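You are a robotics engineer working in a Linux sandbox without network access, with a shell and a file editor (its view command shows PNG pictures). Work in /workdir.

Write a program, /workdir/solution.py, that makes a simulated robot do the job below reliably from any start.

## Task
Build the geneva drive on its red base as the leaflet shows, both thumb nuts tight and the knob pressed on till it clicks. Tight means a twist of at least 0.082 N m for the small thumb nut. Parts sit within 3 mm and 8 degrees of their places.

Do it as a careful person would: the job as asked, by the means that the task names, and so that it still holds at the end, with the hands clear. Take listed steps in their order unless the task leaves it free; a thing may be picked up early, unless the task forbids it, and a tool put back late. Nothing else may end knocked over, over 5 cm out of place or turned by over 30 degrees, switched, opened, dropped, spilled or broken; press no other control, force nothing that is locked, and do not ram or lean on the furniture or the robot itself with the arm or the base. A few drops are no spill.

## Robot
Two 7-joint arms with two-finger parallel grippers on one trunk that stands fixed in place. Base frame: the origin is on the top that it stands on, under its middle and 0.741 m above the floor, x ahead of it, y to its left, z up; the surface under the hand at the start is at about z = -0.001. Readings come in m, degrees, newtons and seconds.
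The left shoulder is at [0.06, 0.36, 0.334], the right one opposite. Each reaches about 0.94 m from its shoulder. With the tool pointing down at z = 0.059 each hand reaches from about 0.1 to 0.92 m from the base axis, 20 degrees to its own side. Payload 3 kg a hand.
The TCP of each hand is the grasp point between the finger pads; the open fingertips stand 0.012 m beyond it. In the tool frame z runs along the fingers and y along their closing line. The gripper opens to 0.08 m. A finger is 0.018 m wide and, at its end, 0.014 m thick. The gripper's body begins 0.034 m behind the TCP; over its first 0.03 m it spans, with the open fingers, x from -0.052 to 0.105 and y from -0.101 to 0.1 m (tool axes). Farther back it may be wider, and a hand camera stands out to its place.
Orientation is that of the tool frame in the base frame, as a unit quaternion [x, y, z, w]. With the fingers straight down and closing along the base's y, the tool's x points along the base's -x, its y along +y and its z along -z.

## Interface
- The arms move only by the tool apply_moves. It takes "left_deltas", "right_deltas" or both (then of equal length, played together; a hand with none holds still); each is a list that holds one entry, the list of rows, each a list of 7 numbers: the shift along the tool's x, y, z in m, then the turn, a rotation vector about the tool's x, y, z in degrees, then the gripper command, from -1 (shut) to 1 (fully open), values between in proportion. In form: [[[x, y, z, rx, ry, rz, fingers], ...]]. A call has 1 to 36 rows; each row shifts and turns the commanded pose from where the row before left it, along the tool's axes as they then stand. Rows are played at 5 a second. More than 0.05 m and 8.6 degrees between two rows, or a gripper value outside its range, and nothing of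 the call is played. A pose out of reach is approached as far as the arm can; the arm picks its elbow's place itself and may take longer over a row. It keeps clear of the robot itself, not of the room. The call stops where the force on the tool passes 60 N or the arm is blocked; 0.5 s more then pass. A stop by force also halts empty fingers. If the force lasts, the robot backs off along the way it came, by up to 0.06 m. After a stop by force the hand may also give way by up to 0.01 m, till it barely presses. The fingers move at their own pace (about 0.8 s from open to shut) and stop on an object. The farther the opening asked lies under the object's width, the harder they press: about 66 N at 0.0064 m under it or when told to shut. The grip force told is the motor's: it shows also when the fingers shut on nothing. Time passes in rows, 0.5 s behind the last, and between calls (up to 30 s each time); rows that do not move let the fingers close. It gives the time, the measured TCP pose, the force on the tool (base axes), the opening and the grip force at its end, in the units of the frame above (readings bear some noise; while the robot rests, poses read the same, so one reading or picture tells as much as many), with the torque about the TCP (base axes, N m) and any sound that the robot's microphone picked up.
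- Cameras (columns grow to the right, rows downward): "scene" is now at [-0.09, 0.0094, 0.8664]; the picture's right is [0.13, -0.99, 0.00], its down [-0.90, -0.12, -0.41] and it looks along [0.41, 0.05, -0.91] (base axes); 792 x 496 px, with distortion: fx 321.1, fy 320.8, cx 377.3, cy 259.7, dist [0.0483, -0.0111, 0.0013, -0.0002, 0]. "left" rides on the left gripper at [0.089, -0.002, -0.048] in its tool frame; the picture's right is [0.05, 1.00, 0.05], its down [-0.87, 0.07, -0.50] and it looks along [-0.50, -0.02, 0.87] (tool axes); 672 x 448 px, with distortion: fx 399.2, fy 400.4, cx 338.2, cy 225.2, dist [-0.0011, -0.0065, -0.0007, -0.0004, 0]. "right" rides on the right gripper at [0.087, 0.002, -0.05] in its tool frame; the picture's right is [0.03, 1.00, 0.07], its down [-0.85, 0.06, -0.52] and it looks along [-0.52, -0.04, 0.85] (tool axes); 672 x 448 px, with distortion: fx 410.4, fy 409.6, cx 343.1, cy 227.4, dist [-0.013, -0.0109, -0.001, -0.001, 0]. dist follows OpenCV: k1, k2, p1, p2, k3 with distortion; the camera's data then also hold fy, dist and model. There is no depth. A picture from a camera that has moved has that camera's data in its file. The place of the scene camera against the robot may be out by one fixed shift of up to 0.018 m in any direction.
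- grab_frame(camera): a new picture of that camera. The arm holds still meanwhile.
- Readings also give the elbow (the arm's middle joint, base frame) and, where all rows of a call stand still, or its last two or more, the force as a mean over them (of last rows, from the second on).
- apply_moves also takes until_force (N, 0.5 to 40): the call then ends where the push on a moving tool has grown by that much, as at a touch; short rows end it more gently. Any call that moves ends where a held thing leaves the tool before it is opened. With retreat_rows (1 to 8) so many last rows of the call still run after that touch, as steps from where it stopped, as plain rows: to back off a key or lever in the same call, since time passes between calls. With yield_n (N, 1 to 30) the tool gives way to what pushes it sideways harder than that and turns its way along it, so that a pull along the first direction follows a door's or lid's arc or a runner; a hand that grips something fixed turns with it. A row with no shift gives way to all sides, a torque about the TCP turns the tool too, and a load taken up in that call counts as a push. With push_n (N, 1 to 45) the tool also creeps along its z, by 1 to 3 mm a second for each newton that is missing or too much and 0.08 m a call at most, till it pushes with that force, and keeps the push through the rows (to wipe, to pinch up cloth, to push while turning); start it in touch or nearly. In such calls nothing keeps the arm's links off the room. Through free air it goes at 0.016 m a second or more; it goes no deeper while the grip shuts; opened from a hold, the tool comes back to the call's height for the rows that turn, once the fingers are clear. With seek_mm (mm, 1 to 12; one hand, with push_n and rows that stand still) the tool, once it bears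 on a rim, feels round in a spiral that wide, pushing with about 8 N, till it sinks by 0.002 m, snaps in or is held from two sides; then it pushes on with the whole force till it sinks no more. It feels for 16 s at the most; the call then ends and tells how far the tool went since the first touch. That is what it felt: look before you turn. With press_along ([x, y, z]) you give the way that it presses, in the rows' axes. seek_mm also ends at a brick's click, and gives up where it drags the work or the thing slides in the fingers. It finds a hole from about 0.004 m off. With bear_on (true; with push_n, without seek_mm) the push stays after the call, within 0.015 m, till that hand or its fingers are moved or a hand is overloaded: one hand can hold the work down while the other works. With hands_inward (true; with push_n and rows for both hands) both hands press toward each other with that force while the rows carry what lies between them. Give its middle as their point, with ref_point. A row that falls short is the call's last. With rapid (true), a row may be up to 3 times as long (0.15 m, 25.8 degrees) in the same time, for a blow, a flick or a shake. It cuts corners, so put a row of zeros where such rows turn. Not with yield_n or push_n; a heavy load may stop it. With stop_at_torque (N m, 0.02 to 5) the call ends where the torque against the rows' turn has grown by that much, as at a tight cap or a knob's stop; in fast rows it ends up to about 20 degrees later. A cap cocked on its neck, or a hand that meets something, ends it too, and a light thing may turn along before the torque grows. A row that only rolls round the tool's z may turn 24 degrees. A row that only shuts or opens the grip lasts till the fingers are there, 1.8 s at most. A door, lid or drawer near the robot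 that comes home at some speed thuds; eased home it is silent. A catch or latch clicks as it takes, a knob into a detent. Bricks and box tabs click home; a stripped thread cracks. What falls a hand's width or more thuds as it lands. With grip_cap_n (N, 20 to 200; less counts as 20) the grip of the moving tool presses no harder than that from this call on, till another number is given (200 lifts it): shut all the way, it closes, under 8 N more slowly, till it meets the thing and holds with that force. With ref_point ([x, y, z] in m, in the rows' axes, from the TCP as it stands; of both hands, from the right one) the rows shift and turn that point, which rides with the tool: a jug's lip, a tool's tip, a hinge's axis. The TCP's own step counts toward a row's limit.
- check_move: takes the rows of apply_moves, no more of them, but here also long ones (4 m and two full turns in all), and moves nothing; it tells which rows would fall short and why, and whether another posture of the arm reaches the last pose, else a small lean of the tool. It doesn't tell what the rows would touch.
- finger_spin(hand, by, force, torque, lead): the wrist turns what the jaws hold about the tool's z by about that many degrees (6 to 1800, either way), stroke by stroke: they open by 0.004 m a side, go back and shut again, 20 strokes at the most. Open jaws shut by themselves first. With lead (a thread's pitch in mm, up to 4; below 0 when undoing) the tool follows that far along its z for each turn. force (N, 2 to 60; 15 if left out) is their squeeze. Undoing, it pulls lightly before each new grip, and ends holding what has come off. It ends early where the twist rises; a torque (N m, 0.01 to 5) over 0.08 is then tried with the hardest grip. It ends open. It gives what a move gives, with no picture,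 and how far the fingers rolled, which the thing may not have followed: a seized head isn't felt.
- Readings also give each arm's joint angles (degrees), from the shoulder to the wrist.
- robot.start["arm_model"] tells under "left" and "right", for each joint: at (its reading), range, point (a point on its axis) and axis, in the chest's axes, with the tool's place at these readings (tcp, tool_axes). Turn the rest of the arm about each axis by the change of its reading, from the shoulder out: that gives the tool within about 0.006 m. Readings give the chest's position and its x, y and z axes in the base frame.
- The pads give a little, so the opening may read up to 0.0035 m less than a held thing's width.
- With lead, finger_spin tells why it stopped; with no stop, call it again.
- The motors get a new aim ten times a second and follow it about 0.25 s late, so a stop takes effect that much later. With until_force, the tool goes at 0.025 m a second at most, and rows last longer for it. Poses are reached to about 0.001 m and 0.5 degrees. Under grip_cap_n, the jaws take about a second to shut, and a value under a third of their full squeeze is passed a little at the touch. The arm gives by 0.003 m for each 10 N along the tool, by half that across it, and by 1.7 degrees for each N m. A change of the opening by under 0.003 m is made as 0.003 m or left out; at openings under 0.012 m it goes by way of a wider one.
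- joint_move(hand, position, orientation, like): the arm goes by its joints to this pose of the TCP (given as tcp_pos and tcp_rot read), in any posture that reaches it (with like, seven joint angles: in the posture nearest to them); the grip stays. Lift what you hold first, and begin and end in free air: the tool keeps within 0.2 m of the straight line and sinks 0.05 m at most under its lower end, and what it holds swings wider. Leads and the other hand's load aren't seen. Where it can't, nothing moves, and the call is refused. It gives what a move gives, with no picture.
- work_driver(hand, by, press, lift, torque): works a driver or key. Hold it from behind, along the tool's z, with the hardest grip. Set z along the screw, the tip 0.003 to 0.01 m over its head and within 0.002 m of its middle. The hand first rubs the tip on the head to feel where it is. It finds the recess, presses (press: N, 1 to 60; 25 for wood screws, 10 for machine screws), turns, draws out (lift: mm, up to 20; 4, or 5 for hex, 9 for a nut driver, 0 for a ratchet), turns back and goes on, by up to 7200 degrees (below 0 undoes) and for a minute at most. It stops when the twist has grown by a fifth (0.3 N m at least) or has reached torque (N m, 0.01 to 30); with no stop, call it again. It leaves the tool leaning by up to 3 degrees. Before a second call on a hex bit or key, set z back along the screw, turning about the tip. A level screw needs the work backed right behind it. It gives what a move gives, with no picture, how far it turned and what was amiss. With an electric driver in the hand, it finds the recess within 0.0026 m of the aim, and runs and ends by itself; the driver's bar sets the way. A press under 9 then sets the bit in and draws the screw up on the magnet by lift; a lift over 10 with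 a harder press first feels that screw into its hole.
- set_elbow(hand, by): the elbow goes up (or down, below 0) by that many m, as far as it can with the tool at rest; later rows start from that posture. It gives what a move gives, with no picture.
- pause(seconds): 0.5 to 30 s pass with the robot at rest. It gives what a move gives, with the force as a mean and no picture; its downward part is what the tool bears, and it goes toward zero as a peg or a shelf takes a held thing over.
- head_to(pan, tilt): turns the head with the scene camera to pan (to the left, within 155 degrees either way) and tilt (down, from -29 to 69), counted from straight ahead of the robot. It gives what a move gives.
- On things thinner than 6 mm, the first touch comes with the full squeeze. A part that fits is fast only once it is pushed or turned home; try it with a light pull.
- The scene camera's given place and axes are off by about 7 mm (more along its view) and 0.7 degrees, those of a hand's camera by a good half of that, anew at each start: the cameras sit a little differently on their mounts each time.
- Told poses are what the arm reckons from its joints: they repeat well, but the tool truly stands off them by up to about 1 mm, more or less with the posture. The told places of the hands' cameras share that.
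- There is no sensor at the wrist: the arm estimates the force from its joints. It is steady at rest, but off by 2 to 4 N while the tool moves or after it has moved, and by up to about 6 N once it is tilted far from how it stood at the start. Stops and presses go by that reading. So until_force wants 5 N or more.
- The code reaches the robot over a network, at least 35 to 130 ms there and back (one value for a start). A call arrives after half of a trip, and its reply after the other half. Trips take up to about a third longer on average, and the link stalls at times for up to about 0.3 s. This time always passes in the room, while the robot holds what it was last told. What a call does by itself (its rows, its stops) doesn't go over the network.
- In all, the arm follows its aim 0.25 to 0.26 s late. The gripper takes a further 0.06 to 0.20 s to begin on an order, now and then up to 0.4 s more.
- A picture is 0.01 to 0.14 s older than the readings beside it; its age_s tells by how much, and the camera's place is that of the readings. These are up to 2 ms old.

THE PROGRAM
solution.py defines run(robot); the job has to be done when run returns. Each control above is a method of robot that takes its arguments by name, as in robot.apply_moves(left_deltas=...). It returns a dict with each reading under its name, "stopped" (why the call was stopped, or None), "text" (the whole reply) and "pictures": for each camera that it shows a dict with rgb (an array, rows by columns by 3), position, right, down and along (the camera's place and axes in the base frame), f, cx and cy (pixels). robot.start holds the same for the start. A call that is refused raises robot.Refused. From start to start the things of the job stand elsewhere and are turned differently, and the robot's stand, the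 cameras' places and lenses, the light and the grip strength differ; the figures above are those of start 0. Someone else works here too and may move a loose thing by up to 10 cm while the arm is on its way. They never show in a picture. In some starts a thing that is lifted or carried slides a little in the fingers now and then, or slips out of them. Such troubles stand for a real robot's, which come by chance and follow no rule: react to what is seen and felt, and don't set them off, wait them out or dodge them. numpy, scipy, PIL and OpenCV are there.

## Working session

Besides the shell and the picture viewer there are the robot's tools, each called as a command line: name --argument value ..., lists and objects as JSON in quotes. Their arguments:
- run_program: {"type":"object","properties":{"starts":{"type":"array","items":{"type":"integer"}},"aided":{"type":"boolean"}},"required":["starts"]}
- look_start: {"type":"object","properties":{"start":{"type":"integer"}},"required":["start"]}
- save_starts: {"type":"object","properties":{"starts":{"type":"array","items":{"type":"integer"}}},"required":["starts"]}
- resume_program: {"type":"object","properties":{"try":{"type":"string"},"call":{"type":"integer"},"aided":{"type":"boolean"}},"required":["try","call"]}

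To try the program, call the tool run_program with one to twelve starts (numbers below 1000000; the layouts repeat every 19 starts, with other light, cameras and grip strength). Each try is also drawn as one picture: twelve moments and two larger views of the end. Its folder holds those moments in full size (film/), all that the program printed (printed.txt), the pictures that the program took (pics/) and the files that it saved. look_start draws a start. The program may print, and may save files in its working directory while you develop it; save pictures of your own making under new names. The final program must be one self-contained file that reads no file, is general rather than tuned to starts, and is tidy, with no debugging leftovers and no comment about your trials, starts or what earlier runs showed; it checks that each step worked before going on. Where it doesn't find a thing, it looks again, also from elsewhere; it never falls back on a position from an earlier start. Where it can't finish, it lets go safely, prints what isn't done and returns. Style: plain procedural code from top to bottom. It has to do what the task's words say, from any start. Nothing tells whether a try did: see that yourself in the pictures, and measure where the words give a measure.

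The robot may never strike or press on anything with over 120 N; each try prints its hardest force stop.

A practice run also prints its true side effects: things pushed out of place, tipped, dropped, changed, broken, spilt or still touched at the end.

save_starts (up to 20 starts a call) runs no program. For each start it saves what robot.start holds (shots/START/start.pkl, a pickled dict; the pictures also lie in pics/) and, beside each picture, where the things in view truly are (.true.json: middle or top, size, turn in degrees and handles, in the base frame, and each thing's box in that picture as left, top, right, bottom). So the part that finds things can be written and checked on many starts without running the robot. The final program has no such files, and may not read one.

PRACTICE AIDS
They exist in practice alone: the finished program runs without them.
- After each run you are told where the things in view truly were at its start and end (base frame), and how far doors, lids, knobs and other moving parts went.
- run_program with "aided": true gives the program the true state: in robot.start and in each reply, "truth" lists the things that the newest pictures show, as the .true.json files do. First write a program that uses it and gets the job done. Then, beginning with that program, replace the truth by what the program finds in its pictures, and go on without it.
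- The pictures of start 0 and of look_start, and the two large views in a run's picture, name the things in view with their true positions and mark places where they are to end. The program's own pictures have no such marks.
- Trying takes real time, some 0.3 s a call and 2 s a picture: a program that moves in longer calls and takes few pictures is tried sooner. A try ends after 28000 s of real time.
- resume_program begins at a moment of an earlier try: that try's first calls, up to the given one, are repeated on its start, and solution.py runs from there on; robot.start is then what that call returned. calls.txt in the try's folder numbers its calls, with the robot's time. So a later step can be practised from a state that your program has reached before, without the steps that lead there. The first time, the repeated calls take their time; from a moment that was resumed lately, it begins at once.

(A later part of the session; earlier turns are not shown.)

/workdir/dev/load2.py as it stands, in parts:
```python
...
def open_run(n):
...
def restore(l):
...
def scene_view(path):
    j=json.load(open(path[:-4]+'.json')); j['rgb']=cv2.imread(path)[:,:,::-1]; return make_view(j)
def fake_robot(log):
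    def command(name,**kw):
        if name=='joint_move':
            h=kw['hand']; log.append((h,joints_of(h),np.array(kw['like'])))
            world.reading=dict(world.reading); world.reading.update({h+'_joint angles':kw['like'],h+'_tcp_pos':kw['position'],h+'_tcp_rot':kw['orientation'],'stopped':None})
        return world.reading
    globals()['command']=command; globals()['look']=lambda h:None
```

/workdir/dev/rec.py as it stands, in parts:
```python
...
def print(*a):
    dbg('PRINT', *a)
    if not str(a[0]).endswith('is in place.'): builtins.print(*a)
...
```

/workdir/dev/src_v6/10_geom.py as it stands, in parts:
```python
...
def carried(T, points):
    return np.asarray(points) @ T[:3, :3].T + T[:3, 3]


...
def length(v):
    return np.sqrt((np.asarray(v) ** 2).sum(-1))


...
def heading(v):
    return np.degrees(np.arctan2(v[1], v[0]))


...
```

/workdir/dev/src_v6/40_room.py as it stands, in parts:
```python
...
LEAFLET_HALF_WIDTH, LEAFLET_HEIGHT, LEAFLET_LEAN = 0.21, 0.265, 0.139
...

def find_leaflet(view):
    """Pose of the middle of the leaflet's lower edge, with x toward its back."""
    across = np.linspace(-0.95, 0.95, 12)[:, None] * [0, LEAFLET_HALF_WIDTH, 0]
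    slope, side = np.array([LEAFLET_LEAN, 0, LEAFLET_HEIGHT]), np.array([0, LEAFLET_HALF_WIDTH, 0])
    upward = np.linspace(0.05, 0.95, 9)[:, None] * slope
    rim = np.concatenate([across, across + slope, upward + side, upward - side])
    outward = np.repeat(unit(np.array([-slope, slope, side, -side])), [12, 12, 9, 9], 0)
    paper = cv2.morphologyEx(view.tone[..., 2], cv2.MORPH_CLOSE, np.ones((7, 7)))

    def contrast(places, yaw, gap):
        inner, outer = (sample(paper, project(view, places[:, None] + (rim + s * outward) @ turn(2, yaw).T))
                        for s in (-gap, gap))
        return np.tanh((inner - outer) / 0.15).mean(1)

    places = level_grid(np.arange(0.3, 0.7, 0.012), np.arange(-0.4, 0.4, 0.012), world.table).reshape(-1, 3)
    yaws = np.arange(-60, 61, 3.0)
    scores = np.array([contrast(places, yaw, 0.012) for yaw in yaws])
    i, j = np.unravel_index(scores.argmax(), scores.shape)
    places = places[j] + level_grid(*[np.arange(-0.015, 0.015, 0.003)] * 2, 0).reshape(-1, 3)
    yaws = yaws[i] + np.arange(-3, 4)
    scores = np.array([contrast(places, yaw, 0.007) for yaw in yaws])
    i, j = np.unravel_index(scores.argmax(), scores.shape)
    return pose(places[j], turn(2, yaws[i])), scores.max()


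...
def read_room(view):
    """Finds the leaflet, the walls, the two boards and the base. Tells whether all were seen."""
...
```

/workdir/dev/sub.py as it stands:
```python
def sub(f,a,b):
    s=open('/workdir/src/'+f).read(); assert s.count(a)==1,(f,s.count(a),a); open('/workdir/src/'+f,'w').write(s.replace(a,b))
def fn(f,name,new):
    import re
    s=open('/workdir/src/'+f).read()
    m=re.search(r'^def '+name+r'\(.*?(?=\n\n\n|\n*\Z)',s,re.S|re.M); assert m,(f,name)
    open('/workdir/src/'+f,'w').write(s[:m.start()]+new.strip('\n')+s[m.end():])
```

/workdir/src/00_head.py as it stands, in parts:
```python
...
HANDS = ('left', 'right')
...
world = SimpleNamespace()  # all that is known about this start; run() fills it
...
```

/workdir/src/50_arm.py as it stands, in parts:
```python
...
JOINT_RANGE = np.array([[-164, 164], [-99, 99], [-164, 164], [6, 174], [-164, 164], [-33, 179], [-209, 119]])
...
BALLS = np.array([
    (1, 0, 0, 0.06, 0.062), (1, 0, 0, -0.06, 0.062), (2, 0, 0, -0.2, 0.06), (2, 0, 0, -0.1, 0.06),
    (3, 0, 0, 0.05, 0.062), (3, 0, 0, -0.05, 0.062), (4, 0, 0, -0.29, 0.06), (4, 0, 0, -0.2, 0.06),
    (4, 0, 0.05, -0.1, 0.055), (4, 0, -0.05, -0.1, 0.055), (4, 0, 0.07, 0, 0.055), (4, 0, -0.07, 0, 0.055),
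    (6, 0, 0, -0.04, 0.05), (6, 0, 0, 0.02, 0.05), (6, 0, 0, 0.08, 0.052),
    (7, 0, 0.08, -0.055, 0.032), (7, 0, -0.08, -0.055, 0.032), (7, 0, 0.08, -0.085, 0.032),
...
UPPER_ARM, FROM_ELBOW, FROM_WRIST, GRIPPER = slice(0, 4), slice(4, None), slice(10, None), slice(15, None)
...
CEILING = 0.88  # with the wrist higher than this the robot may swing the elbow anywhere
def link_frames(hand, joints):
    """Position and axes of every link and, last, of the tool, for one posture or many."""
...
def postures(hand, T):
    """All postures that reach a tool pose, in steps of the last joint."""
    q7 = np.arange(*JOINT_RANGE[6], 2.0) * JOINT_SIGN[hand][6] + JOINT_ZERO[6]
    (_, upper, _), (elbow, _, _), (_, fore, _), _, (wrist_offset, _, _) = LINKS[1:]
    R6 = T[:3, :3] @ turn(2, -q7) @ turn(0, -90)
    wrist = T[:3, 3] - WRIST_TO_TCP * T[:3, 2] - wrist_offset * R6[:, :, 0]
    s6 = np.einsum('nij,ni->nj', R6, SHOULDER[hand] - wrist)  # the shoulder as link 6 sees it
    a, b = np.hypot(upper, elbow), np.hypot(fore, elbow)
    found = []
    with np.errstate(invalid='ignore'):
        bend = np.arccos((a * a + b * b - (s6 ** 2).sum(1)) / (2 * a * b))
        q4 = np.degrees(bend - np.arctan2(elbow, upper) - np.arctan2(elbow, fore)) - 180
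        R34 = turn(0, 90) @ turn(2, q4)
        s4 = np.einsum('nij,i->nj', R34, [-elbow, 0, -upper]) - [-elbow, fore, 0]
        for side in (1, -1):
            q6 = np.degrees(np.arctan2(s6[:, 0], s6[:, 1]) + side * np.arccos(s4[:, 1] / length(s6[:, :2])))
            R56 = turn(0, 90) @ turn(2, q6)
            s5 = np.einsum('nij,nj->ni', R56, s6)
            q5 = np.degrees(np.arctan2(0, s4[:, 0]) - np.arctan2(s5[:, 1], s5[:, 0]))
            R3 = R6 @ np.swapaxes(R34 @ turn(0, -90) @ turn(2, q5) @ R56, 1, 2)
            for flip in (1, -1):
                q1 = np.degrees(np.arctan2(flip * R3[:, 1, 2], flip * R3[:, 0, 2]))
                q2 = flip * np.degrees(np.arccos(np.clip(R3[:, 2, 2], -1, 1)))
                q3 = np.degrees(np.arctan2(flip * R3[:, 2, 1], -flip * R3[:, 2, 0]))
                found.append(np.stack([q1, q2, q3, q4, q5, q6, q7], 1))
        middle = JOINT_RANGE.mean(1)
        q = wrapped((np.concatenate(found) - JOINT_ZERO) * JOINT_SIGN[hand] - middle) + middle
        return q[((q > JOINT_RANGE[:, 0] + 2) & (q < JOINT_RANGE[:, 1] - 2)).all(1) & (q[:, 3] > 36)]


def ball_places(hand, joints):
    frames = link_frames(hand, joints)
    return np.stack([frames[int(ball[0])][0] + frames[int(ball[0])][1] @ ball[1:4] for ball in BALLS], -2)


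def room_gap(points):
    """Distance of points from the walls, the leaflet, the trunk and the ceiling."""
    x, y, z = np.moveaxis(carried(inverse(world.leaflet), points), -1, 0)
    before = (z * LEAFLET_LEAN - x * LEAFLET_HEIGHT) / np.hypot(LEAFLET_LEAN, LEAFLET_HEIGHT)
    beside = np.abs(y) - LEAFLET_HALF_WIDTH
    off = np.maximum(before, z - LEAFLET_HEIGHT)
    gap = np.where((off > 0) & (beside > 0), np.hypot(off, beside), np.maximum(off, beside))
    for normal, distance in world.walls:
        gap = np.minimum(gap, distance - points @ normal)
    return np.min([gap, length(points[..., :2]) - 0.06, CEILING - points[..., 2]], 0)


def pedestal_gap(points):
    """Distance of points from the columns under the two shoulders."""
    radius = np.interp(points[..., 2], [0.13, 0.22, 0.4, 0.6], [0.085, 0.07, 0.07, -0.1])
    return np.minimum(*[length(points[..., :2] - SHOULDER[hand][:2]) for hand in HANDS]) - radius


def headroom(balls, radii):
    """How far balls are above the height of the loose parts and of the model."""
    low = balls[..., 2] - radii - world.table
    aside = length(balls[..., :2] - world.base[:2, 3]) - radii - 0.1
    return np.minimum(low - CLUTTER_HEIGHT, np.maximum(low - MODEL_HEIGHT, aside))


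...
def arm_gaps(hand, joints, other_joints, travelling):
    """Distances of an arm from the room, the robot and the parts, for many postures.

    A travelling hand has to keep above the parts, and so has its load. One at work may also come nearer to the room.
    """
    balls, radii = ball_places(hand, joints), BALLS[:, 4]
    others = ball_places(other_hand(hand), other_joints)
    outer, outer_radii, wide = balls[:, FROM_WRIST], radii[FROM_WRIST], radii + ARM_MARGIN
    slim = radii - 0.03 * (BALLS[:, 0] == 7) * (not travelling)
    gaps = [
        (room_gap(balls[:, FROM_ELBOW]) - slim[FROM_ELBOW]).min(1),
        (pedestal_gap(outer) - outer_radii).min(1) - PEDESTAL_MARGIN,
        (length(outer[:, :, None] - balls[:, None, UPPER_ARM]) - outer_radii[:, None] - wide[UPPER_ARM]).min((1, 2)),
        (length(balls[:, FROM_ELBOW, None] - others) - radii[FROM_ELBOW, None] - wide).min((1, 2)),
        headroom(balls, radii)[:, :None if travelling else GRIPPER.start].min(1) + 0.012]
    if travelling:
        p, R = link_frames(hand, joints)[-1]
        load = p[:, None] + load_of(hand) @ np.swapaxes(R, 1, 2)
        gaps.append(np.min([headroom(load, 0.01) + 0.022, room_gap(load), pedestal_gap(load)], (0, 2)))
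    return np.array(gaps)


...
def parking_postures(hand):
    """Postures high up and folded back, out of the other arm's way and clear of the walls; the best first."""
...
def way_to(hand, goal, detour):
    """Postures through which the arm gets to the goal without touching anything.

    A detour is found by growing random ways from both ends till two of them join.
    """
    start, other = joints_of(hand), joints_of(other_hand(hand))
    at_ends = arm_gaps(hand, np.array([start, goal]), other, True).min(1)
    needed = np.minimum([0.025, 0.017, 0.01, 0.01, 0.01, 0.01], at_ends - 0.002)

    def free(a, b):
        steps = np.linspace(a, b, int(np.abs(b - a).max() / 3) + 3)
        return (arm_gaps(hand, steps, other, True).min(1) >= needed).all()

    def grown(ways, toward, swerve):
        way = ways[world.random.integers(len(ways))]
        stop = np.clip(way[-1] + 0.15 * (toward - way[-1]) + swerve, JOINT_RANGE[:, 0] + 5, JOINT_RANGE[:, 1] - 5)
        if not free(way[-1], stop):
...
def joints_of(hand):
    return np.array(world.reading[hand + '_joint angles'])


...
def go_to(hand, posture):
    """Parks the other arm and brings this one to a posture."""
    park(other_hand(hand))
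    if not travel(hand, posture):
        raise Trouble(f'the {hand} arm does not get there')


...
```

```bash
cd /workdir && cat > /tmp/e8.py <<'E'
exec(open('dev/sub.py').read())
sub('50_arm.py', """        return q[((q > JOINT_RANGE[:, 0] + 2) & (q < JOINT_RANGE[:, 1] - 2)).all(1) & (q[:, 3] > 36)]
""", """        in_range = ((q > JOINT_RANGE[:, 0] + 2) & (q < JOINT_RANGE[:, 1] - 2)).all(1)
        return q[in_range & (q[:, 3] > 36) & (q[:, 1] > -60)]
""")
sub('50_arm.py', '"""All postures that reach a tool pose, in steps of the last joint."""', '"""All postures that reach a tool pose without stretching or leaning far back, in steps of the last joint."""')
E
python3 /tmp/e8.py; dev/mk.sh rec
```

```text
2137 solution.py
```

run_program --starts '[238,239,240,241,242,243,244,245,246,247,248,249]'

```text
start 238: the program ran to its end; ended at 1449 s after 728 calls; force stops 0; side effects: none; picture: runs/041_start238/film.png
truly, at the start (base frame, m): model base middle [0.245, -0.003, 0.033], turned 173.0 degrees; short collar middle [0.374, 0.224, 0.013], turned -85.0 degrees; tall collar middle [0.209, 0.229, 0.019], turned -80.0 degrees; drive arm middle [0.234, 0.415, 0.022], turned -58.0 degrees; lock cam middle [0.318, 0.294, 0.018], turned 66.0 degrees; star wheel middle [0.223, -0.17, 0.017], turned -20.0 degrees; blue crank middle [0.191, -0.285, 0.012], turned -111.0 degrees; small thumb nut middle [0.388, -0.155, 0.016], turned 58.0 degrees; small thumb nut middle [0.332, -0.295, 0.016], turned 72.0 degrees; crank knob middle [0.252, -0.276, 0.016], turned -163.0 degrees; geneva drive leaflet middle [0.563, 0.009, 0.128], turned -89.0 degrees; star board middle [0.309, -0.245, 0.002], turned -88.0 degrees; cam board middle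 [0.312, 0.296, 0.002], turned -90.0 degrees
truly, at the end (base frame, m): model base middle [0.245, -0.003, 0.033], turned 173.0 degrees; drive arm middle [0.276, -0.02, 0.04], turned -96.0 degrees; drive pin middle [0.273, -0.053, 0.035], turned -169.0 degrees; lock cam middle [0.278, -0.002, 0.041], turned -97.0 degrees; star wheel middle [0.213, 0.001, 0.041], turned -7.0 degrees; blue crank middle [0.28, 0.012, 0.061], turned -98.0 degrees; small thumb nut middle [0.212, 0.001, 0.06], turned 4.0 degrees; small thumb nut middle [0.277, -0.007, 0.07], turned -152.0 degrees; crank knob middle [0.283, 0.034, 0.075], turned 82.0 degrees
the tall collar slipped out of the fingers
the tall collar slipped out of the fingers
joint_move was refused: it found no way there; nothing moved
the lock cam slipped out of the fingers
the nut slipped out of the fingers
The geneva drive is built.

start 239: the program ran to its end; ended at 1038 s after 453 calls; force stops 1, the hardest at 93 N; side effects: none; picture: runs/041_start239/film.png
truly, at the start (base frame, m): model base middle [0.24, 0.114, 0.035], turned 169.0 degrees; short collar middle [0.441, 0.394, 0.014], turned 154.0 degrees; tall collar middle [0.295, -0.188, 0.019], turned 107.0 degrees; drive arm middle [0.433, 0.449, 0.028], turned 169.0 degrees; drive pin middle [0.243, 0.346, 0.008], turned 153.0 degrees; lock cam middle [0.328, -0.114, 0.019], turned -153.0 degrees; star wheel middle [0.305, 0.434, 0.018], turned -158.0 degrees; blue crank middle [0.4, 0.317, 0.018], turned 159.0 degrees; small thumb nut middle [0.151, -0.242, 0.016], turned 55.0 degrees; small thumb nut middle [0.224, -0.051, 0.016], turned 125.0 degrees; crank knob middle [0.261, -0.075, 0.017], turned 69.0 degrees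; geneva drive leaflet middle [0.545, 0.036, 0.128], turned -110.0 degrees; star board middle [0.362, 0.366, 0.001], turned -89.0 degrees
truly, at the end (base frame, m): model base middle [0.24, 0.113, 0.035], turned 168.0 degrees; drive arm middle [0.271, 0.093, 0.042], turned -101.0 degrees; drive pin middle [0.264, 0.058, 0.037], turned 85.0 degrees; lock cam middle [0.275, 0.112, 0.043], turned -101.0 degrees; star wheel middle [0.205, 0.12, 0.044], turned 168.0 degrees; blue crank middle [0.278, 0.126, 0.065], turned -102.0 degrees; small thumb nut middle [0.205, 0.12, 0.063], turned 130.0 degrees; small thumb nut middle [0.274, 0.106, 0.075], turned -81.0 degrees; crank knob middle [0.283, 0.149, 0.08], turned 88.0 degrees
the right arm was stopped: stopped (right hand): the force on the tool passed its limit at 93 N (the readings are from after the stop); the commanded pose is now the measured one
The geneva drive is built.

start 240: the program ran to its end; ended at 962 s after 389 calls; force stops 0; side effects: none; picture: runs/041_start240/film.png
truly, at the start (base frame, m): model base middle [0.344, -0.047, 0.032], turned 19.0 degrees; short collar middle [0.467, -0.361, 0.01], turned 151.0 degrees; tall collar middle [0.447, 0.143, 0.015], turned 55.0 degrees; drive arm middle [0.212, 0.198, 0.025], turned -87.0 degrees; drive pin middle [0.426, 0.281, 0.017], turned 86.0 degrees; lock cam middle [0.331, 0.184, 0.015], turned -91.0 degrees; star wheel middle [0.311, -0.306, 0.014], turned -46.0 degrees; blue crank middle [0.373, -0.38, 0.014], turned -26.0 degrees; small thumb nut middle [0.405, -0.425, 0.012], turned -168.0 degrees; small thumb nut middle [0.27, 0.201, 0.012], turned 54.0 degrees; crank knob middle [0.325, -0.404, 0.013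], turned -87.0 degrees; geneva drive leaflet middle [0.607, 0.016, 0.123], turned -81.0 degrees; star board middle [0.391, -0.328, -0.003], turned -94.0 degrees; cam board middle [0.327, 0.222, -0.003], turned -88.0 degrees
truly, at the end (base frame, m): model base middle [0.344, -0.047, 0.032], turned 19.0 degrees; tall collar middle [0.379, -0.035, 0.018], turned 53.0 degrees; drive arm middle [0.306, -0.045, 0.04], turned 109.0 degrees; drive pin middle [0.294, -0.01, 0.034], turned 38.0 degrees; lock cam middle [0.312, -0.064, 0.041], turned 107.0 degrees; star wheel middle [0.379, -0.035, 0.041], turned 19.0 degrees; blue crank middle [0.317, -0.079, 0.063], turned 109.0 degrees; small thumb nut middle [0.379, -0.035, 0.061], turned -14.0 degrees; small thumb nut middle [0.31, -0.059, 0.073], turned 164.0 degrees; crank knob middle [0.325, -0.102, 0.078], turned 92.0 degrees
The geneva drive is built.

start 241: the program ran to its end; ended at 1035 s after 453 calls; force stops 0; side effects: none; picture: runs/041_start241/film.png
truly, at the start (base frame, m): model base middle [0.297, -0.087, 0.041], turned -146.0 degrees; short collar middle [0.298, -0.358, 0.019], turned -106.0 degrees; tall collar middle [0.233, 0.292, 0.024], turned 41.0 degrees; drive arm middle [0.327, 0.117, 0.034], turned 51.0 degrees; drive pin middle [0.358, 0.339, 0.013], turned -42.0 degrees; lock cam middle [0.333, 0.264, 0.024], turned 51.0 degrees; star wheel middle [0.257, -0.275, 0.023], turned 138.0 degrees; blue crank middle [0.344, -0.312, 0.023], turned -166.0 degrees; small thumb nut middle [0.257, 0.156, 0.021], turned 96.0 degrees; small thumb nut middle [0.412, -0.2, 0.021], turned -102.0 degrees; crank knob middle [0.425, -0.289, 0.022], turned 32.0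 degrees; geneva drive leaflet middle [0.609, -0.017, 0.132], turned -89.0 degrees; star board middle [0.339, -0.29, 0.006], turned -76.0 degrees; cam board middle [0.328, 0.212, 0.006], turned -86.0 degrees
truly, at the end (base frame, m): model base middle [0.299, -0.086, 0.041], turned -147.0 degrees; tall collar middle [0.268, -0.107, 0.027], turned 137.0 degrees; drive arm middle [0.337, -0.078, 0.049], turned -57.0 degrees; drive pin middle [0.358, -0.11, 0.043], turned -65.0 degrees; lock cam middle [0.327, -0.061, 0.05], turned -57.0 degrees; star wheel middle [0.268, -0.107, 0.05], turned -147.0 degrees; blue crank middle [0.318, -0.048, 0.072], turned -57.0 degrees; small thumb nut middle [0.33, -0.066, 0.083], turned -91.0 degrees; small thumb nut middle [0.268, -0.107, 0.071], turned -163.0 degrees; crank knob middle [0.305, -0.027, 0.088], turned 86.0 degrees
The geneva drive is built.

start 242: the program ran to its end; ended at 1165 s after 503 calls; force stops 0; side effects: none; picture: runs/041_start242/film.png
truly, at the start (base frame, m): model base middle [0.282, -0.105, 0.029], turned -77.0 degrees; short collar middle [0.246, 0.154, 0.009], turned -40.0 degrees; tall collar middle [0.214, 0.197, 0.015], turned -3.0 degrees; drive arm middle [0.201, 0.284, 0.02], turned -109.0 degrees; drive pin middle [0.159, 0.085, 0.009], turned -14.0 degrees; lock cam middle [0.254, 0.101, 0.014], turned -9.0 degrees; star wheel middle [0.288, -0.307, 0.013], turned -97.0 degrees; blue crank middle [0.468, -0.363, 0.013], turned -7.0 degrees; small thumb nut middle [0.329, -0.446, 0.012], turned 145.0 degrees; small thumb nut middle [0.346, -0.246, 0.012], turned 102.0 degrees; crank knob middle [0.31, -0.395, 0.012], turned 53.0 degrees; geneva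 drive leaflet middle [0.563, -0.035, 0.125], turned -85.0 degrees; star board middle [0.348, -0.336, -0.002], turned -62.0 degrees
truly, at the end (base frame, m): model base middle [0.282, -0.105, 0.029], turned -77.0 degrees; drive arm middle [0.287, -0.07, 0.036], turned 13.0 degrees; drive pin middle [0.32, -0.063, 0.031], turned -75.0 degrees; lock cam middle [0.27, -0.074, 0.037], turned 14.0 degrees; star wheel middle [0.29, -0.137, 0.037], turned -77.0 degrees; blue crank middle [0.256, -0.078, 0.057], turned 14.0 degrees; small thumb nut middle [0.275, -0.073, 0.066], turned 23.0 degrees; small thumb nut middle [0.29, -0.136, 0.055], turned -127.0 degrees; crank knob middle [0.235, -0.083, 0.071], turned 24.0 degrees
the star wheel is no longer where it was
The geneva drive is built.

start 243: the program ran to its end; ended at 950 s after 433 calls; force stops 0; side effects: none; picture: runs/041_start243/film.png
truly, at the start (base frame, m): model base middle [0.356, 0.058, 0.033], turned 34.0 degrees; short collar middle [0.3, 0.32, 0.011], turned 127.0 degrees; tall collar middle [0.468, 0.392, 0.017], turned -51.0 degrees; drive arm middle [0.424, 0.377, 0.026], turned -78.0 degrees; drive pin middle [0.312, 0.245, 0.011], turned -124.0 degrees; lock cam middle [0.492, 0.323, 0.016], turned 90.0 degrees; star wheel middle [0.319, -0.151, 0.015], turned 167.0 degrees; blue crank middle [0.419, -0.181, 0.015], turned -63.0 degrees; small thumb nut middle [0.392, -0.357, 0.014], turned -51.0 degrees; small thumb nut middle [0.2, -0.285, 0.014], turned -136.0 degrees; crank knob middle [0.411, -0.234, 0.015], turned 135.0 degrees; geneva drive leaflet middle [0.644, 0.099, 0.125], turned -100.0 degrees; cam board middle [0.389, 0.31, -0.001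], turned -88.0 degrees; star board middle [0.312, -0.249, -0.001], turned -97.0 degrees
truly, at the end (base frame, m): model base middle [0.357, 0.058, 0.033], turned 34.0 degrees; tall collar middle [0.386, 0.078, 0.019], turned -86.0 degrees; drive arm middle [0.32, 0.05, 0.04], turned 124.0 degrees; drive pin middle [0.3, 0.08, 0.034], turned -141.0 degrees; lock cam middle [0.331, 0.034, 0.041], turned 125.0 degrees; star wheel middle [0.386, 0.078, 0.041], turned -147.0 degrees; blue crank middle [0.339, 0.022, 0.062], turned 123.0 degrees; small thumb nut middle [0.386, 0.078, 0.061], turned -66.0 degrees; small thumb nut middle [0.327, 0.039, 0.072], turned 137.0 degrees; crank knob middle [0.351, 0.002, 0.077], turned -11.0 degrees
the lock cam slipped out of the fingers
The geneva drive is built.

start 244: the program ran to its end; ended at 912 s after 396 calls; force stops 0; side effects: none; picture: runs/041_start244/film.png
truly, at the start (base frame, m): model base middle [0.29, 0.026, 0.029], turned 158.0 degrees; short collar middle [0.482, 0.17, 0.009], turned -132.0 degrees; tall collar middle [0.396, 0.208, 0.014], turned -35.0 degrees; drive arm middle [0.311, 0.218, 0.022], turned 149.0 degrees; drive pin middle [0.432, 0.382, 0.003], turned -9.0 degrees; lock cam middle [0.518, 0.257, 0.014], turned -164.0 degrees; star wheel middle [0.264, -0.166, 0.013], turned -69.0 degrees; blue crank middle [0.424, -0.172, 0.009], turned -126.0 degrees; small thumb nut middle [0.395, -0.238, 0.011], turned -150.0 degrees; small thumb nut middle [0.376, -0.317, 0.011], turned 147.0 degrees; crank knob middle [0.322, -0.27, 0.012], turned -63.0 degrees; geneva drive leaflet middle [0.605, -0.024, 0.123], turned -104.0 degrees; cam board middle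 [0.415, 0.242, -0.003], turned -102.0 degrees; star board middle [0.292, -0.25, -0.003], turned -100.0 degrees
truly, at the end (base frame, m): model base middle [0.289, 0.026, 0.029], turned 158.0 degrees; drive arm middle [0.316, 0.001, 0.036], turned -112.0 degrees; drive pin middle [0.303, -0.031, 0.031], turned -62.0 degrees; lock cam middle [0.323, 0.018, 0.037], turned -112.0 degrees; star wheel middle [0.258, 0.038, 0.037], turned -22.0 degrees; blue crank middle [0.328, 0.032, 0.058], turned -112.0 degrees; small thumb nut middle [0.321, 0.013, 0.067], turned 158.0 degrees; small thumb nut middle [0.258, 0.038, 0.056], turned 23.0 degrees; crank knob middle [0.336, 0.053, 0.072], turned 93.0 degrees
The geneva drive is built.

start 245: the program ran to its end; ended at 994 s after 448 calls; force stops 0; side effects: none; picture: runs/041_start245/film.png
truly, at the start (base frame, m): model base middle [0.348, 0.019, 0.03], turned 174.0 degrees; short collar middle [0.372, -0.274, 0.009], turned -120.0 degrees; tall collar middle [0.368, 0.365, 0.015], turned 162.0 degrees; drive arm middle [0.255, 0.304, 0.023], turned -16.0 degrees; lock cam middle [0.264, 0.376, 0.014], turned 110.0 degrees; star wheel middle [0.336, -0.151, 0.013], turned -84.0 degrees; blue crank middle [0.411, -0.164, 0.013], turned -74.0 degrees; small thumb nut middle [0.214, -0.271, 0.002], turned 12.0 degrees; small thumb nut middle [0.317, 0.408, 0.011], turned 10.0 degrees; crank knob middle [0.446, -0.285, 0.012], turned -38.0 degrees; geneva drive leaflet middle [0.62, 0.01, 0.123], turned -94.0 degrees; star board middle [0.348, -0.211, -0.003], turned -98.0 degrees; cam board middle [0.35, 0.347, -0.003], turned -86.0 degrees
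truly, at the end (base frame, m): model base middle [0.348, 0.018, 0.03], turned 174.0 degrees; drive arm middle [0.382, 0.001, 0.038], turned -94.0 degrees; drive pin middle [0.379, -0.035, 0.032], turned 173.0 degrees; lock cam middle [0.383, 0.02, 0.039], turned -95.0 degrees; star wheel middle [0.313, 0.021, 0.039], turned -96.0 degrees; blue crank middle [0.385, 0.035, 0.06], turned -95.0 degrees; small thumb nut middle [0.383, 0.014, 0.07], turned 75.0 degrees; small thumb nut middle [0.313, 0.021, 0.058], turned 97.0 degrees; crank knob middle [0.387, 0.058, 0.075], turned 56.0 degrees
the nut slipped out of the fingers
The geneva drive is built.

start 246: the program ran to its end; ended at 1086 s after 452 calls; force stops 0; side effects: none; picture: runs/041_start246/film.png
truly, at the start (base frame, m): model base middle [0.267, 0.106, 0.033], turned -76.0 degrees; short collar middle [0.282, -0.086, 0.012], turned 10.0 degrees; tall collar middle [0.211, -0.235, 0.017], turned -21.0 degrees; drive arm middle [0.226, -0.162, 0.026], turned 59.0 degrees; drive pin middle [0.392, -0.258, 0.018], turned 126.0 degrees; lock cam middle [0.354, -0.121, 0.017], turned -118.0 degrees; star wheel middle [0.289, 0.389, 0.016], turned -12.0 degrees; blue crank middle [0.386, 0.426, 0.016], turned -14.0 degrees; small thumb nut middle [0.387, 0.379, 0.014], turned 71.0 degrees; small thumb nut middle [0.441, -0.203, 0.002], turned 116.0 degrees; crank knob middle [0.268, -0.268, 0.015], turned -33.0 degrees; geneva drive leaflet middle [0.583, 0.193, 0.126], turned -89.0 degrees; star board middle [0.336, 0.356, -0.001], turned -95.0 degrees
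truly, at the end (base frame, m): model base middle [0.268, 0.106, 0.033], turned -77.0 degrees; drive arm middle [0.273, 0.143, 0.041], turned 12.0 degrees; drive pin middle [0.308, 0.151, 0.035], turned 149.0 degrees; lock cam middle [0.254, 0.139, 0.042], turned 13.0 degrees; star wheel middle [0.276, 0.072, 0.042], turned 14.0 degrees; blue crank middle [0.239, 0.136, 0.063], turned 12.0 degrees; small thumb nut middle [0.259, 0.14, 0.073], turned -62.0 degrees; small thumb nut middle [0.276, 0.072, 0.061], turned 179.0 degrees; crank knob middle [0.216, 0.131, 0.078], turned 96.0 degrees
The geneva drive is built.

start 247: the program ran to its end; ended at 1098 s after 477 calls; force stops 0; side effects: none; picture: runs/041_start247/film.png
truly, at the start (base frame, m): model base middle [0.27, 0.07, 0.039], turned -123.0 degrees; short collar middle [0.249, 0.401, 0.018], turned 180.0 degrees; tall collar middle [0.388, 0.424, 0.023], turned 64.0 degrees; drive arm middle [0.435, 0.403, 0.032], turned -82.0 degrees; drive pin middle [0.278, 0.475, 0.012], turned -114.0 degrees; lock cam middle [0.345, 0.235, 0.02], turned -67.0 degrees; star wheel middle [0.223, -0.088, 0.022], turned 3.0 degrees; blue crank middle [0.317, -0.162, 0.022], turned 92.0 degrees; small thumb nut middle [0.116, -0.136, 0.02], turned -13.0 degrees; small thumb nut middle [0.108, -0.204, 0.02], turned 107.0 degrees; crank knob middle [0.275, -0.312, 0.021], turned -47.0 degrees; geneva drive leaflet middle [0.524, -0.039, 0.132], turned -103.0 degrees; cam board middle [0.356, 0.352, 0.006], turned -78.0 degrees; star board middle [0.219, -0.178, 0.006], turned -117.0 degrees
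truly, at the end (base frame, m): model base middle [0.27, 0.07, 0.039], turned -123.0 degrees; tall collar middle [0.251, 0.041, 0.025], turned 11.0 degrees; drive arm middle [0.3, 0.091, 0.046], turned -34.0 degrees; drive pin middle [0.33, 0.071, 0.041], turned 175.0 degrees; lock cam middle [0.284, 0.102, 0.047], turned -34.0 degrees; star wheel middle [0.251, 0.041, 0.047], turned 57.0 degrees; blue crank middle [0.272, 0.11, 0.068], turned -34.0 degrees; small thumb nut middle [0.251, 0.041, 0.067], turned -37.0 degrees; small thumb nut middle [0.289, 0.099, 0.078], turned -137.0 degrees; crank knob middle [0.252, 0.123, 0.083], turned -143.0 degrees
joint_move was refused: it found no way there; nothing moved
The geneva drive is built.

start 248: the program ran to its end; ended at 936 s after 404 calls; force stops 0; side effects: none; picture: runs/041_start248/film.png
truly, at the start (base frame, m): model base middle [0.358, 0.011, 0.032], turned -93.0 degrees; short collar middle [0.252, 0.249, 0.01], turned -133.0 degrees; tall collar middle [0.174, 0.226, 0.016], turned -81.0 degrees; drive arm middle [0.385, 0.181, 0.025], turned -153.0 degrees; drive pin middle [0.208, 0.175, 0.009], turned -2.0 degrees; lock cam middle [0.202, 0.339, 0.015], turned -160.0 degrees; star wheel middle [0.288, -0.213, 0.014], turned 98.0 degrees; blue crank middle [0.419, -0.226, 0.014], turned 171.0 degrees; small thumb nut middle [0.422, -0.275, 0.013], turned -167.0 degrees; small thumb nut middle [0.411, -0.179, 0.013], turned 35.0 degrees; crank knob middle [0.501, -0.303, 0.013], turned -154.0 degrees; geneva drive leaflet middle [0.597, 0.045, 0.123], turned -74.0 degrees; star board middle [0.385, -0.281, -0.003], turned -66.0 degrees; cam board middle [0.273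, 0.257, -0.003], turned -78.0 degrees
truly, at the end (base frame, m): model base middle [0.358, 0.01, 0.032], turned -93.0 degrees; drive arm middle [0.374, 0.046, 0.04], turned -2.0 degrees; drive pin middle [0.411, 0.044, 0.034], turned -36.0 degrees; lock cam middle [0.354, 0.046, 0.041], turned -3.0 degrees; star wheel middle [0.356, -0.026, 0.041], turned 87.0 degrees; blue crank middle [0.338, 0.047, 0.063], turned -2.0 degrees; small thumb nut middle [0.356, -0.026, 0.061], turned 15.0 degrees; small thumb nut middle [0.36, 0.046, 0.073], turned -94.0 degrees; crank knob middle [0.314, 0.048, 0.078], turned 64.0 degrees
the fingers do not get round the lock cam
The geneva drive is built.

start 249: the program ran to its end; ended at 1000 s after 400 calls; force stops 0; side effects: none; picture: runs/041_start249/film.png
truly, at the start (base frame, m): model base middle [0.351, 0.02, 0.03], turned -71.0 degrees; short collar middle [0.335, 0.258, 0.009], turned -49.0 degrees; tall collar middle [0.464, 0.377, 0.014], turned 96.0 degrees; drive arm middle [0.434, 0.225, 0.023], turned -62.0 degrees; drive pin middle [0.354, 0.205, 0.003], turned -174.0 degrees; lock cam middle [0.549, 0.356, 0.014], turned -102.0 degrees; star wheel middle [0.2, -0.243, 0.013], turned -109.0 degrees; blue crank middle [0.351, -0.225, 0.013], turned 92.0 degrees; small thumb nut middle [0.292, -0.266, 0.011], turned 152.0 degrees; small thumb nut middle [0.232, -0.142, 0.011], turned 29.0 degrees; crank knob middle [0.366, -0.328, 0.012], turned 0.0 degrees; geneva drive leaflet middle [0.562, -0.094, 0.123], turned -103.0 degrees; star board middle [0.28, -0.248, -0.003], turned -107.0 degrees; cam board middle [0.415, 0.306, -0.003], turned -111.0 degrees
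truly, at the end (base frame, m): model base middle [0.351, 0.019, 0.03], turned -71.0 degrees; tall collar middle [0.362, -0.013, 0.016], turned 35.0 degrees; drive arm middle [0.352, 0.056, 0.037], turned 19.0 degrees; drive pin middle [0.385, 0.068, 0.031], turned 170.0 degrees; lock cam middle [0.334, 0.05, 0.038], turned 20.0 degrees; star wheel middle [0.362, -0.013, 0.038], turned -70.0 degrees; blue crank middle [0.32, 0.045, 0.059], turned 20.0 degrees; small thumb nut middle [0.339, 0.052, 0.069], turned 67.0 degrees; small thumb nut middle [0.362, -0.013, 0.057], turned 152.0 degrees; crank knob middle [0.299, 0.037, 0.074], turned 21.0 degrees
The geneva drive is built.
```

```bash
cd /workdir && grep -n -B4 -A5 "joint_move {}" runs/041_start239/debug.txt | cut -c1-260
```

```text
84-[266 t457 v60]     on_post crank (0.74, 1.1)
85-[266 t457 v60] PRINT The crank is in place.
86-[278 t476 v62] close nut ('nut', array([223.4 , -50.83,  14.97]), 'lean', 0, 'weight', 241)
87-[278 t476 v62] take nut right tilt 0 w 26.4 cost 1.0 [ 51.   1.  11. 165.  -1.  14. -51.]
88:[284 t489 v62]     joint_move {} [455.8 -82.  224.7] F [1.4, -1.5, -1.0] stopped (right hand): the force on the tool passed its limit at 93 N (the readings are fro  
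89-[284 t489 v62] PRINT the right arm was stopped: stopped (right hand): the force on the tool passed its limit at 93 N (the readings are from after the stop); the commanded pose is now the measured one
90-[290 t496 v63]     take share 0.56 [ 0.01 -0.32  0.11]
91-[293 t501 v63]    taken gap 25.7
92-[300 t509 v64]     held [0.43, 0.51] [ 0.06  0.2  -0.32] [ 0.02 -0.22  0.01] gap 25.7
93-[300 t509 v64]     model 0.6 2829 [-0.05  0.14  0.02] [ 0.07 -0.03 -0.04] drive -1.4
```

```bash
cd /workdir && sed -n '277,291p' runs/041_start239/calls.txt | cut -c1-200; cat > dev/t65.py <<'E'
exec(open('/workdir/dev/load2.py').read())
d,L=open_run('041_start239'); v=restore(L[62]); print(v.hand, joints_of('left'), joints_of('right'), world.parked)
print('leaflet',world.leaflet[:3,3],heading(world.leaflet[:,0]),'mid',carried(world.leaflet,[LEAFLET_LEAN/2,0,LEAFLET_HEIGHT/2]),'walls',world.walls)
log=[]; fake_robot(log)
go_to('right',np.array([51,1,11,165,-1,14,-51.]))
for h,a,b in log:
    print(h,a,b)
    if h=='right':
        for q in np.linspace(a,b,7):
            print('    ',link_frames(h,q)[-1][0]*1000,arm_gaps(h,q[None],world.parked['left'],True).T*1000)
print(room_gap(np.array([[.4558,-.082,.2247]])))
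E
python3 dev/t65.py
```

```text
277 474.3 s grab_frame
278 476.2 s joint_move
279 476.3 s grab_frame
280 481.7 s joint_move
281 483.9 s joint_move
282 485.3 s joint_move
283 486.9 s joint_move
284 488.3 s joint_move
285 489.3 s joint_move
286 490.3 s joint_move
287 491.7 s joint_move
288 493.0 s joint_move
289 494.2 s apply_moves
290 496.1 s apply_moves
291 496.3 s grab_frame
left [ 65.5  11.9   1.1 145.4  -0.2  22.5   7. ] [-11.2 -39.9   0.7 119.9   0.5 100.1 -55.5] {'left': array([-30., -25.,   0., 120.,   0.,  85., -75.]), 'right': array([-10., -40.,   0., 120.,   0., 100., -55.])}
leaflet [ 0.454  0.07  -0.006] -21.0 mid [0.519 0.045 0.127] walls [(array([ 0.961, -0.276,  0.   ]), np.float64(0.5941923751748548)), (array([-0.276, -0.961,  0.   ]), np.float64(0.41663718116737086))]
left [ 65.5  11.9   1.1 145.4  -0.2  22.5   7. ] [ 17.75  -6.55   0.55 132.7   -0.1   53.75 -34.  ]
left [ 17.75  -6.55   0.55 132.7   -0.1   53.75 -34.  ] [-30. -25.   0. 120.   0.  85. -75.]
right [-11.2 -39.9   0.7 119.9   0.5 100.1 -55.5] [ -2.577 -29.492  10.386 119.802   8.527  94.521 -52.696]
     [ 367.387 -414.046  570.093] [[-35.322 276.203 258.147 426.654 227.685 119.896]]
     [ 381.223 -392.004  561.777] [[-35.232 287.43  259.3   427.723 227.685 119.687]]
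     [ 393.424 -369.07   552.888] [[-34.562 299.123 260.608 428.573 227.685 114.279]]
     [ 403.914 -345.349  543.476] [[-33.314 311.102 262.073 429.203 227.685 110.734]]
     [ 412.623 -320.95   533.592] [[-31.491 323.215 263.692 429.612 227.685 109.087]]
     [ 419.493 -295.988  523.29 ] [[-29.098 335.332 265.466 429.798 227.685 109.364]]
     [ 424.475 -270.58   512.625] [[-26.145 347.343 267.391 429.764 227.685 111.579]]
right [ -2.577 -29.492  10.386 119.802   8.527  94.521 -52.696] [ 22.146 -11.939  16.754 143.577   6.874  57.486 -49.741]
     [ 424.475 -270.58   512.625] [[-26.145 347.343 267.391 429.764 227.685 111.579]]
     [ 435.939 -239.063  468.548] [[-24.118 346.998 259.553 425.445 227.685 109.247]]
     [ 439.208 -206.665  423.333] [[-19.517 323.151 252.117 407.829 227.685 115.034]]
     [ 434.327 -174.825  377.674] [[-12.434 298.447 245.021 389.402 227.685 121.144]]
     [ 421.615 -144.933  332.258] [[ -2.996 266.976 238.194 369.791 227.685 115.197]]
     [ 401.654 -118.282  287.755] [[  8.629 265.276 231.559 347.028 193.161 119.459]]
     [375.261 -96.019 244.806] [[ 22.242 258.508 225.034 306.466 150.412 128.395]]
right [ 22.146 -11.939  16.754 143.577   6.874  57.486 -49.741] [ 28.862 -12.033  10.01  155.83   -1.71   41.335 -51.23 ]
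     [375.261 -96.019 244.806] [[ 22.242 258.508 225.034 306.466 150.412 128.395]]
     [ 374.069 -102.295  233.958] [[ 21.157 254.7   214.346 305.345 138.885 122.349]]
     [ 372.285 -108.377  223.402] [[ 20.087 249.974 203.031 304.84  127.861 116.99 ]]
     [ 369.899 -114.248  213.136] [[ 19.033 237.313 191.62  304.96  132.713 112.331]]
     [ 366.9   -119.895  203.163] [[ 17.993 221.969 180.117 305.713 136.867 108.386]]
     [ 363.279 -125.306  193.484] [[ 16.969 202.171 168.529 307.1   127.222 105.289]]
     [ 359.024 -130.474  184.102] [[ 15.962 187.087 156.86  309.121 118.307 103.318]]
right [ 28.862 -12.033  10.01  155.83   -1.71   41.335 -51.23 ] [ 42.299  -5.796  12.657 158.76   -3.453  28.723 -48.415]
     [ 359.024 -130.474  184.102] [[ 15.962 187.087 156.86  309.121 118.307 103.318]]
     [ 348.634 -116.024  176.749] [[ 22.56  185.537 153.389 296.531 110.658 112.458]]
     [ 337.285 -102.079  169.51 ] [[ 29.444 183.775 149.915 284.858 103.564 122.892]]
     [325.004 -88.705 162.393] [[ 36.585 181.807 146.437 274.217  96.595 118.077]]
     [311.822 -75.968 155.405] [[ 43.952 179.641 142.957 264.72   86.927 111.089]]
     [297.777 -63.927 148.553] [[ 51.516 177.281 139.474 256.477  74.409  98.74 ]]
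     [282.909 -52.645 141.846] [[ 59.245 174.736 135.989 249.585  61.59   83.667]]
right [ 42.299  -5.796  12.657 158.76   -3.453  28.723 -48.415] [ 51.   1.  11. 165.  -1.  14. -51.]
     [282.909 -52.645 141.846] [[ 59.245 174.736 135.989 249.585  61.59   83.667]]
     [272.899 -50.807 132.186] [[ 65.846 169.826 130.933 249.641  55.017  79.575]]
     [262.816 -49.612 122.853] [[ 60.726 164.62  125.865 248.565  49.442  76.638]]
     [252.702 -49.057 113.858] [[ 54.605 159.13  120.785 245.569  44.975  69.542]]
     [242.601 -49.137 105.21 ] [[ 48.999 153.367 115.695 243.435  40.616  60.894]]
     [232.554 -49.843  96.918] [[ 44.023 147.344 110.595 242.176  32.467  52.602]]
     [222.601 -51.163  88.991] [[ 39.795 141.073 105.486 241.795  24.668  44.676]]
[0.057]
```

```bash
cd /workdir && cat > dev/t66.py <<'E'
exec(open('/workdir/dev/load2.py').read())
for f in sorted(glob.glob('runs/0[34]*/log.pkl')):
    run=f.split('/')[1]
    if run<'031': continue
    L=pickle.load(open(f,'rb'))
    if len(L)<20: continue
    w=L[19]['world']; vars(world).update({k:w[k] for k in ('leaflet','walls','parked')})
    g=lambda h,q:round(1000*(room_gap(ball_places(h,q)[FROM_ELBOW])-BALLS[FROM_ELBOW,4]).min())
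    r=[(g(h,world.parked[h]),g(h,parking_postures(h)[0])) for h in HANDS]
    if min(r[0][0],r[1][0])<22:
        first=SimpleNamespace(**vars(world)); W=world.walls; world.table=0; read_room(scene_view(f'runs/{run}/pics/000_scene.png'))
        print(run,int(run.split('t')[-1])%19,r,'final',round(heading(W[0][0])),[round(x[1]*1000) for x in W],'first',round(heading(world.walls[0][0])),[round(x[1]*1000) for x in world.walls])
E
python3 dev/t66.py; python3 - <<'E'
import cv2,glob,numpy as np
fs=sorted(glob.glob('/workdir/runs/041_start239/pics/*scene.png')); print(fs)
cv2.imwrite('/workdir/dev/a.png',np.hstack([cv2.imread(f) for f in fs]))
E
```

```text
031_start114 0 [(86, 86), (21, 21)] final -15 [591, 483] first -15 [604, 491]
032_start125 11 [(86, 86), (19, 19)] final -14 [602, 477] first -14 [603, 473]
034_start201 11 [(86, 86), (11, 11)] final -15 [600, 467] first -15 [610, 470]
035_start220 11 [(86, 86), (-11, -11)] final -16 [594, 445] first -15 [599, 460]
041_start239 11 [(86, 86), (-39, -39)] final -16 [594, 417] first -16 [594, 411]
041_start247 0 [(86, 86), (15, 14)] final -16 [577, 479] first -15 [580, 495]
['/workdir/runs/041_start239/pics/000_scene.png', '/workdir/runs/041_start239/pics/008_scene.png']
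```

View /workdir/dev/a.png

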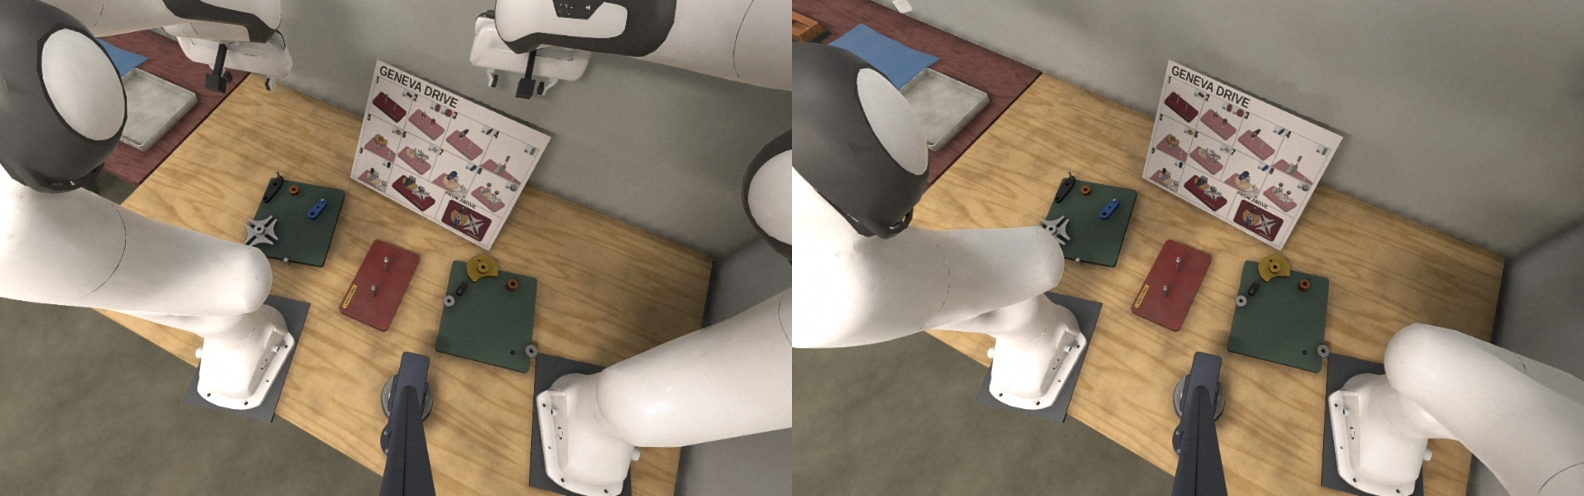

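```bash
cd /workdir && cat > /tmp/e9.py <<'E'
exec(open('dev/sub.py').read())
sub('50_arm.py', '''def room_gap(points):
    """Distance of points from the walls, the leaflet, the trunk and the ceiling."""
''', '''def room_gaps(points):
    """Distances of points from the leaflet, each of the two walls, the trunk and the ceiling."""
''')
sub('50_arm.py', '''    gap = np.where((off > 0) & (beside > 0), np.hypot(off, beside), np.maximum(off, beside))
    for normal, distance in world.walls:
        gap = np.minimum(gap, distance - points @ normal)
    return np.min([gap, length(points[..., :2]) - 0.06, CEILING - points[..., 2]], 0)
''', '''    leaflet = np.where((off > 0) & (beside > 0), np.hypot(off, beside), np.maximum(off, beside))
    walls = [distance - points @ normal for normal, distance in world.walls]
    return np.array([leaflet, *walls, length(points[..., :2]) - 0.06, CEILING - points[..., 2]])


def room_gap(points):
    return room_gaps(points).min(0)
''')
sub('50_arm.py', "        (room_gap(balls[:, FROM_ELBOW]) - slim[FROM_ELBOW]).min(1),", "        *(room_gaps(balls[:, FROM_ELBOW]) - slim[FROM_ELBOW]).min(2),")
sub('50_arm.py', '''        gaps.append(np.min([headroom(load, 0.01) + 0.022, room_gap(load), pedestal_gap(load)], (0, 2)))
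''', '''        gaps += [gap.min(1) for gap in (headroom(load, 0.01) + 0.022, room_gap(load), pedestal_gap(load))]
''')
sub('50_arm.py', '''    needed = np.minimum([0.025, 0.017, 0.01, 0.01, 0.01, 0.01], at_ends - 0.002)
''', '''    needed = np.minimum([0.025] * 5 + [0.017] + [0.01] * 6, at_ends - 0.002)
''')
sub('50_arm.py', '''    A detour is found by growing''', '''    The arm keeps a margin from each thing, or as much of it as it has at the way's ends.
    A detour is found by growing''')
E
python3 /tmp/e9.py; cat > dev/t67.py <<'E'
exec(open('/workdir/dev/load2.py').read())
from multiprocessing import Pool
cv2.setNumThreads(1)
src=open('src/40_room.py').read()
def one(f):
    v=scene_view(f); out=[]; world.table=0; keep=find_leaflet(v)
    for cut in ('0.6','0.9','1.2'):
        g=dict(globals()); exec(src.replace('- 0.6\n','- '+cut+'\n'),g); g['find_leaflet']=lambda v:keep
        g['read_room'](v); out.append([heading(world.walls[0][0])]+[w[1]*1000 for w in world.walls])
    return int(f.split('/')[1].split('t')[-1])%19,out
F=[f for f in sorted(glob.glob('runs/0[34]*/pics/*scene.png')) if f.split('/')[1][:3] in ('031','032','034','035','039','040','041')]
R=Pool(2).map(one,F)
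for k in range(19):
    a=np.array([o for l,o in R if l==k]); print(k,len(a),' | '.join(' '.join(f'{lo:.0f}..{hi:.0f}' for lo,hi in zip(a[:,c].min(0),a[:,c].max(0))) for c in range(3)))
E
timeout 570 python3 dev/t67.py
```

```text
0 8 -16..-15 570..604 483..496 | -16..-15 570..604 489..497 | -16..-15 570..604 489..498
1 8 13..15 620..653 701..729 | 14..15 627..653 701..730 | 14..15 627..653 700..730
2 8 -15..-14 643..654 500..523 | -15..-14 644..654 503..531 | -15..-14 644..653 503..530
3 8 -4..-2 631..674 576..602 | -4..-2 633..675 580..603 | -4..-2 632..675 580..604
4 8 10..12 661..685 646..697 | 10..13 661..686 645..697 | 10..13 660..686 647..697
5 6 31..32 551..567 862..867 | 31..32 552..567 861..867 | 31..32 552..567 862..867
6 6 1..2 640..664 641..679 | 1..2 642..665 643..676 | 1..2 643..665 641..676
7 6 1..1 662..695 578..594 | 1..1 662..695 584..596 | 1..1 662..695 583..597
8 6 5..6 634..668 718..740 | 6..7 638..674 725..746 | 5..7 635..674 724..747
9 6 8..9 654..677 704..735 | 8..10 657..677 704..742 | 8..10 658..677 703..743
10 8 -1..1 614..635 592..636 | -1..1 623..635 600..637 | -1..1 621..635 600..637
11 8 -16..-14 594..611 411..477 | -15..-14 598..611 447..482 | -15..-14 597..611 449..483
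12 8 7..8 664..697 701..738 | 8..8 666..700 700..747 | 8..8 666..700 701..747
13 10 -1..1 668..681 658..719 | -1..1 668..679 660..719 | -1..1 668..679 659..719
14 8 4..6 622..640 719..761 | 5..6 620..640 725..762 | 5..6 620..640 725..761
15 8 -9..-8 678..717 527..566 | -10..-8 678..713 525..570 | -10..-8 678..713 525..571
16 8 -15..-13 646..671 509..548 | -15..-14 646..671 514..545 | -15..-14 646..671 517..544
17 10 -4..-2 657..687 559..588 | -3..-2 657..686 569..591 | -3..-2 657..686 569..591
18 10 -2..-1 623..657 519..549 | -2..-1 623..658 529..554 | -2..-1 623..659 531..554
```

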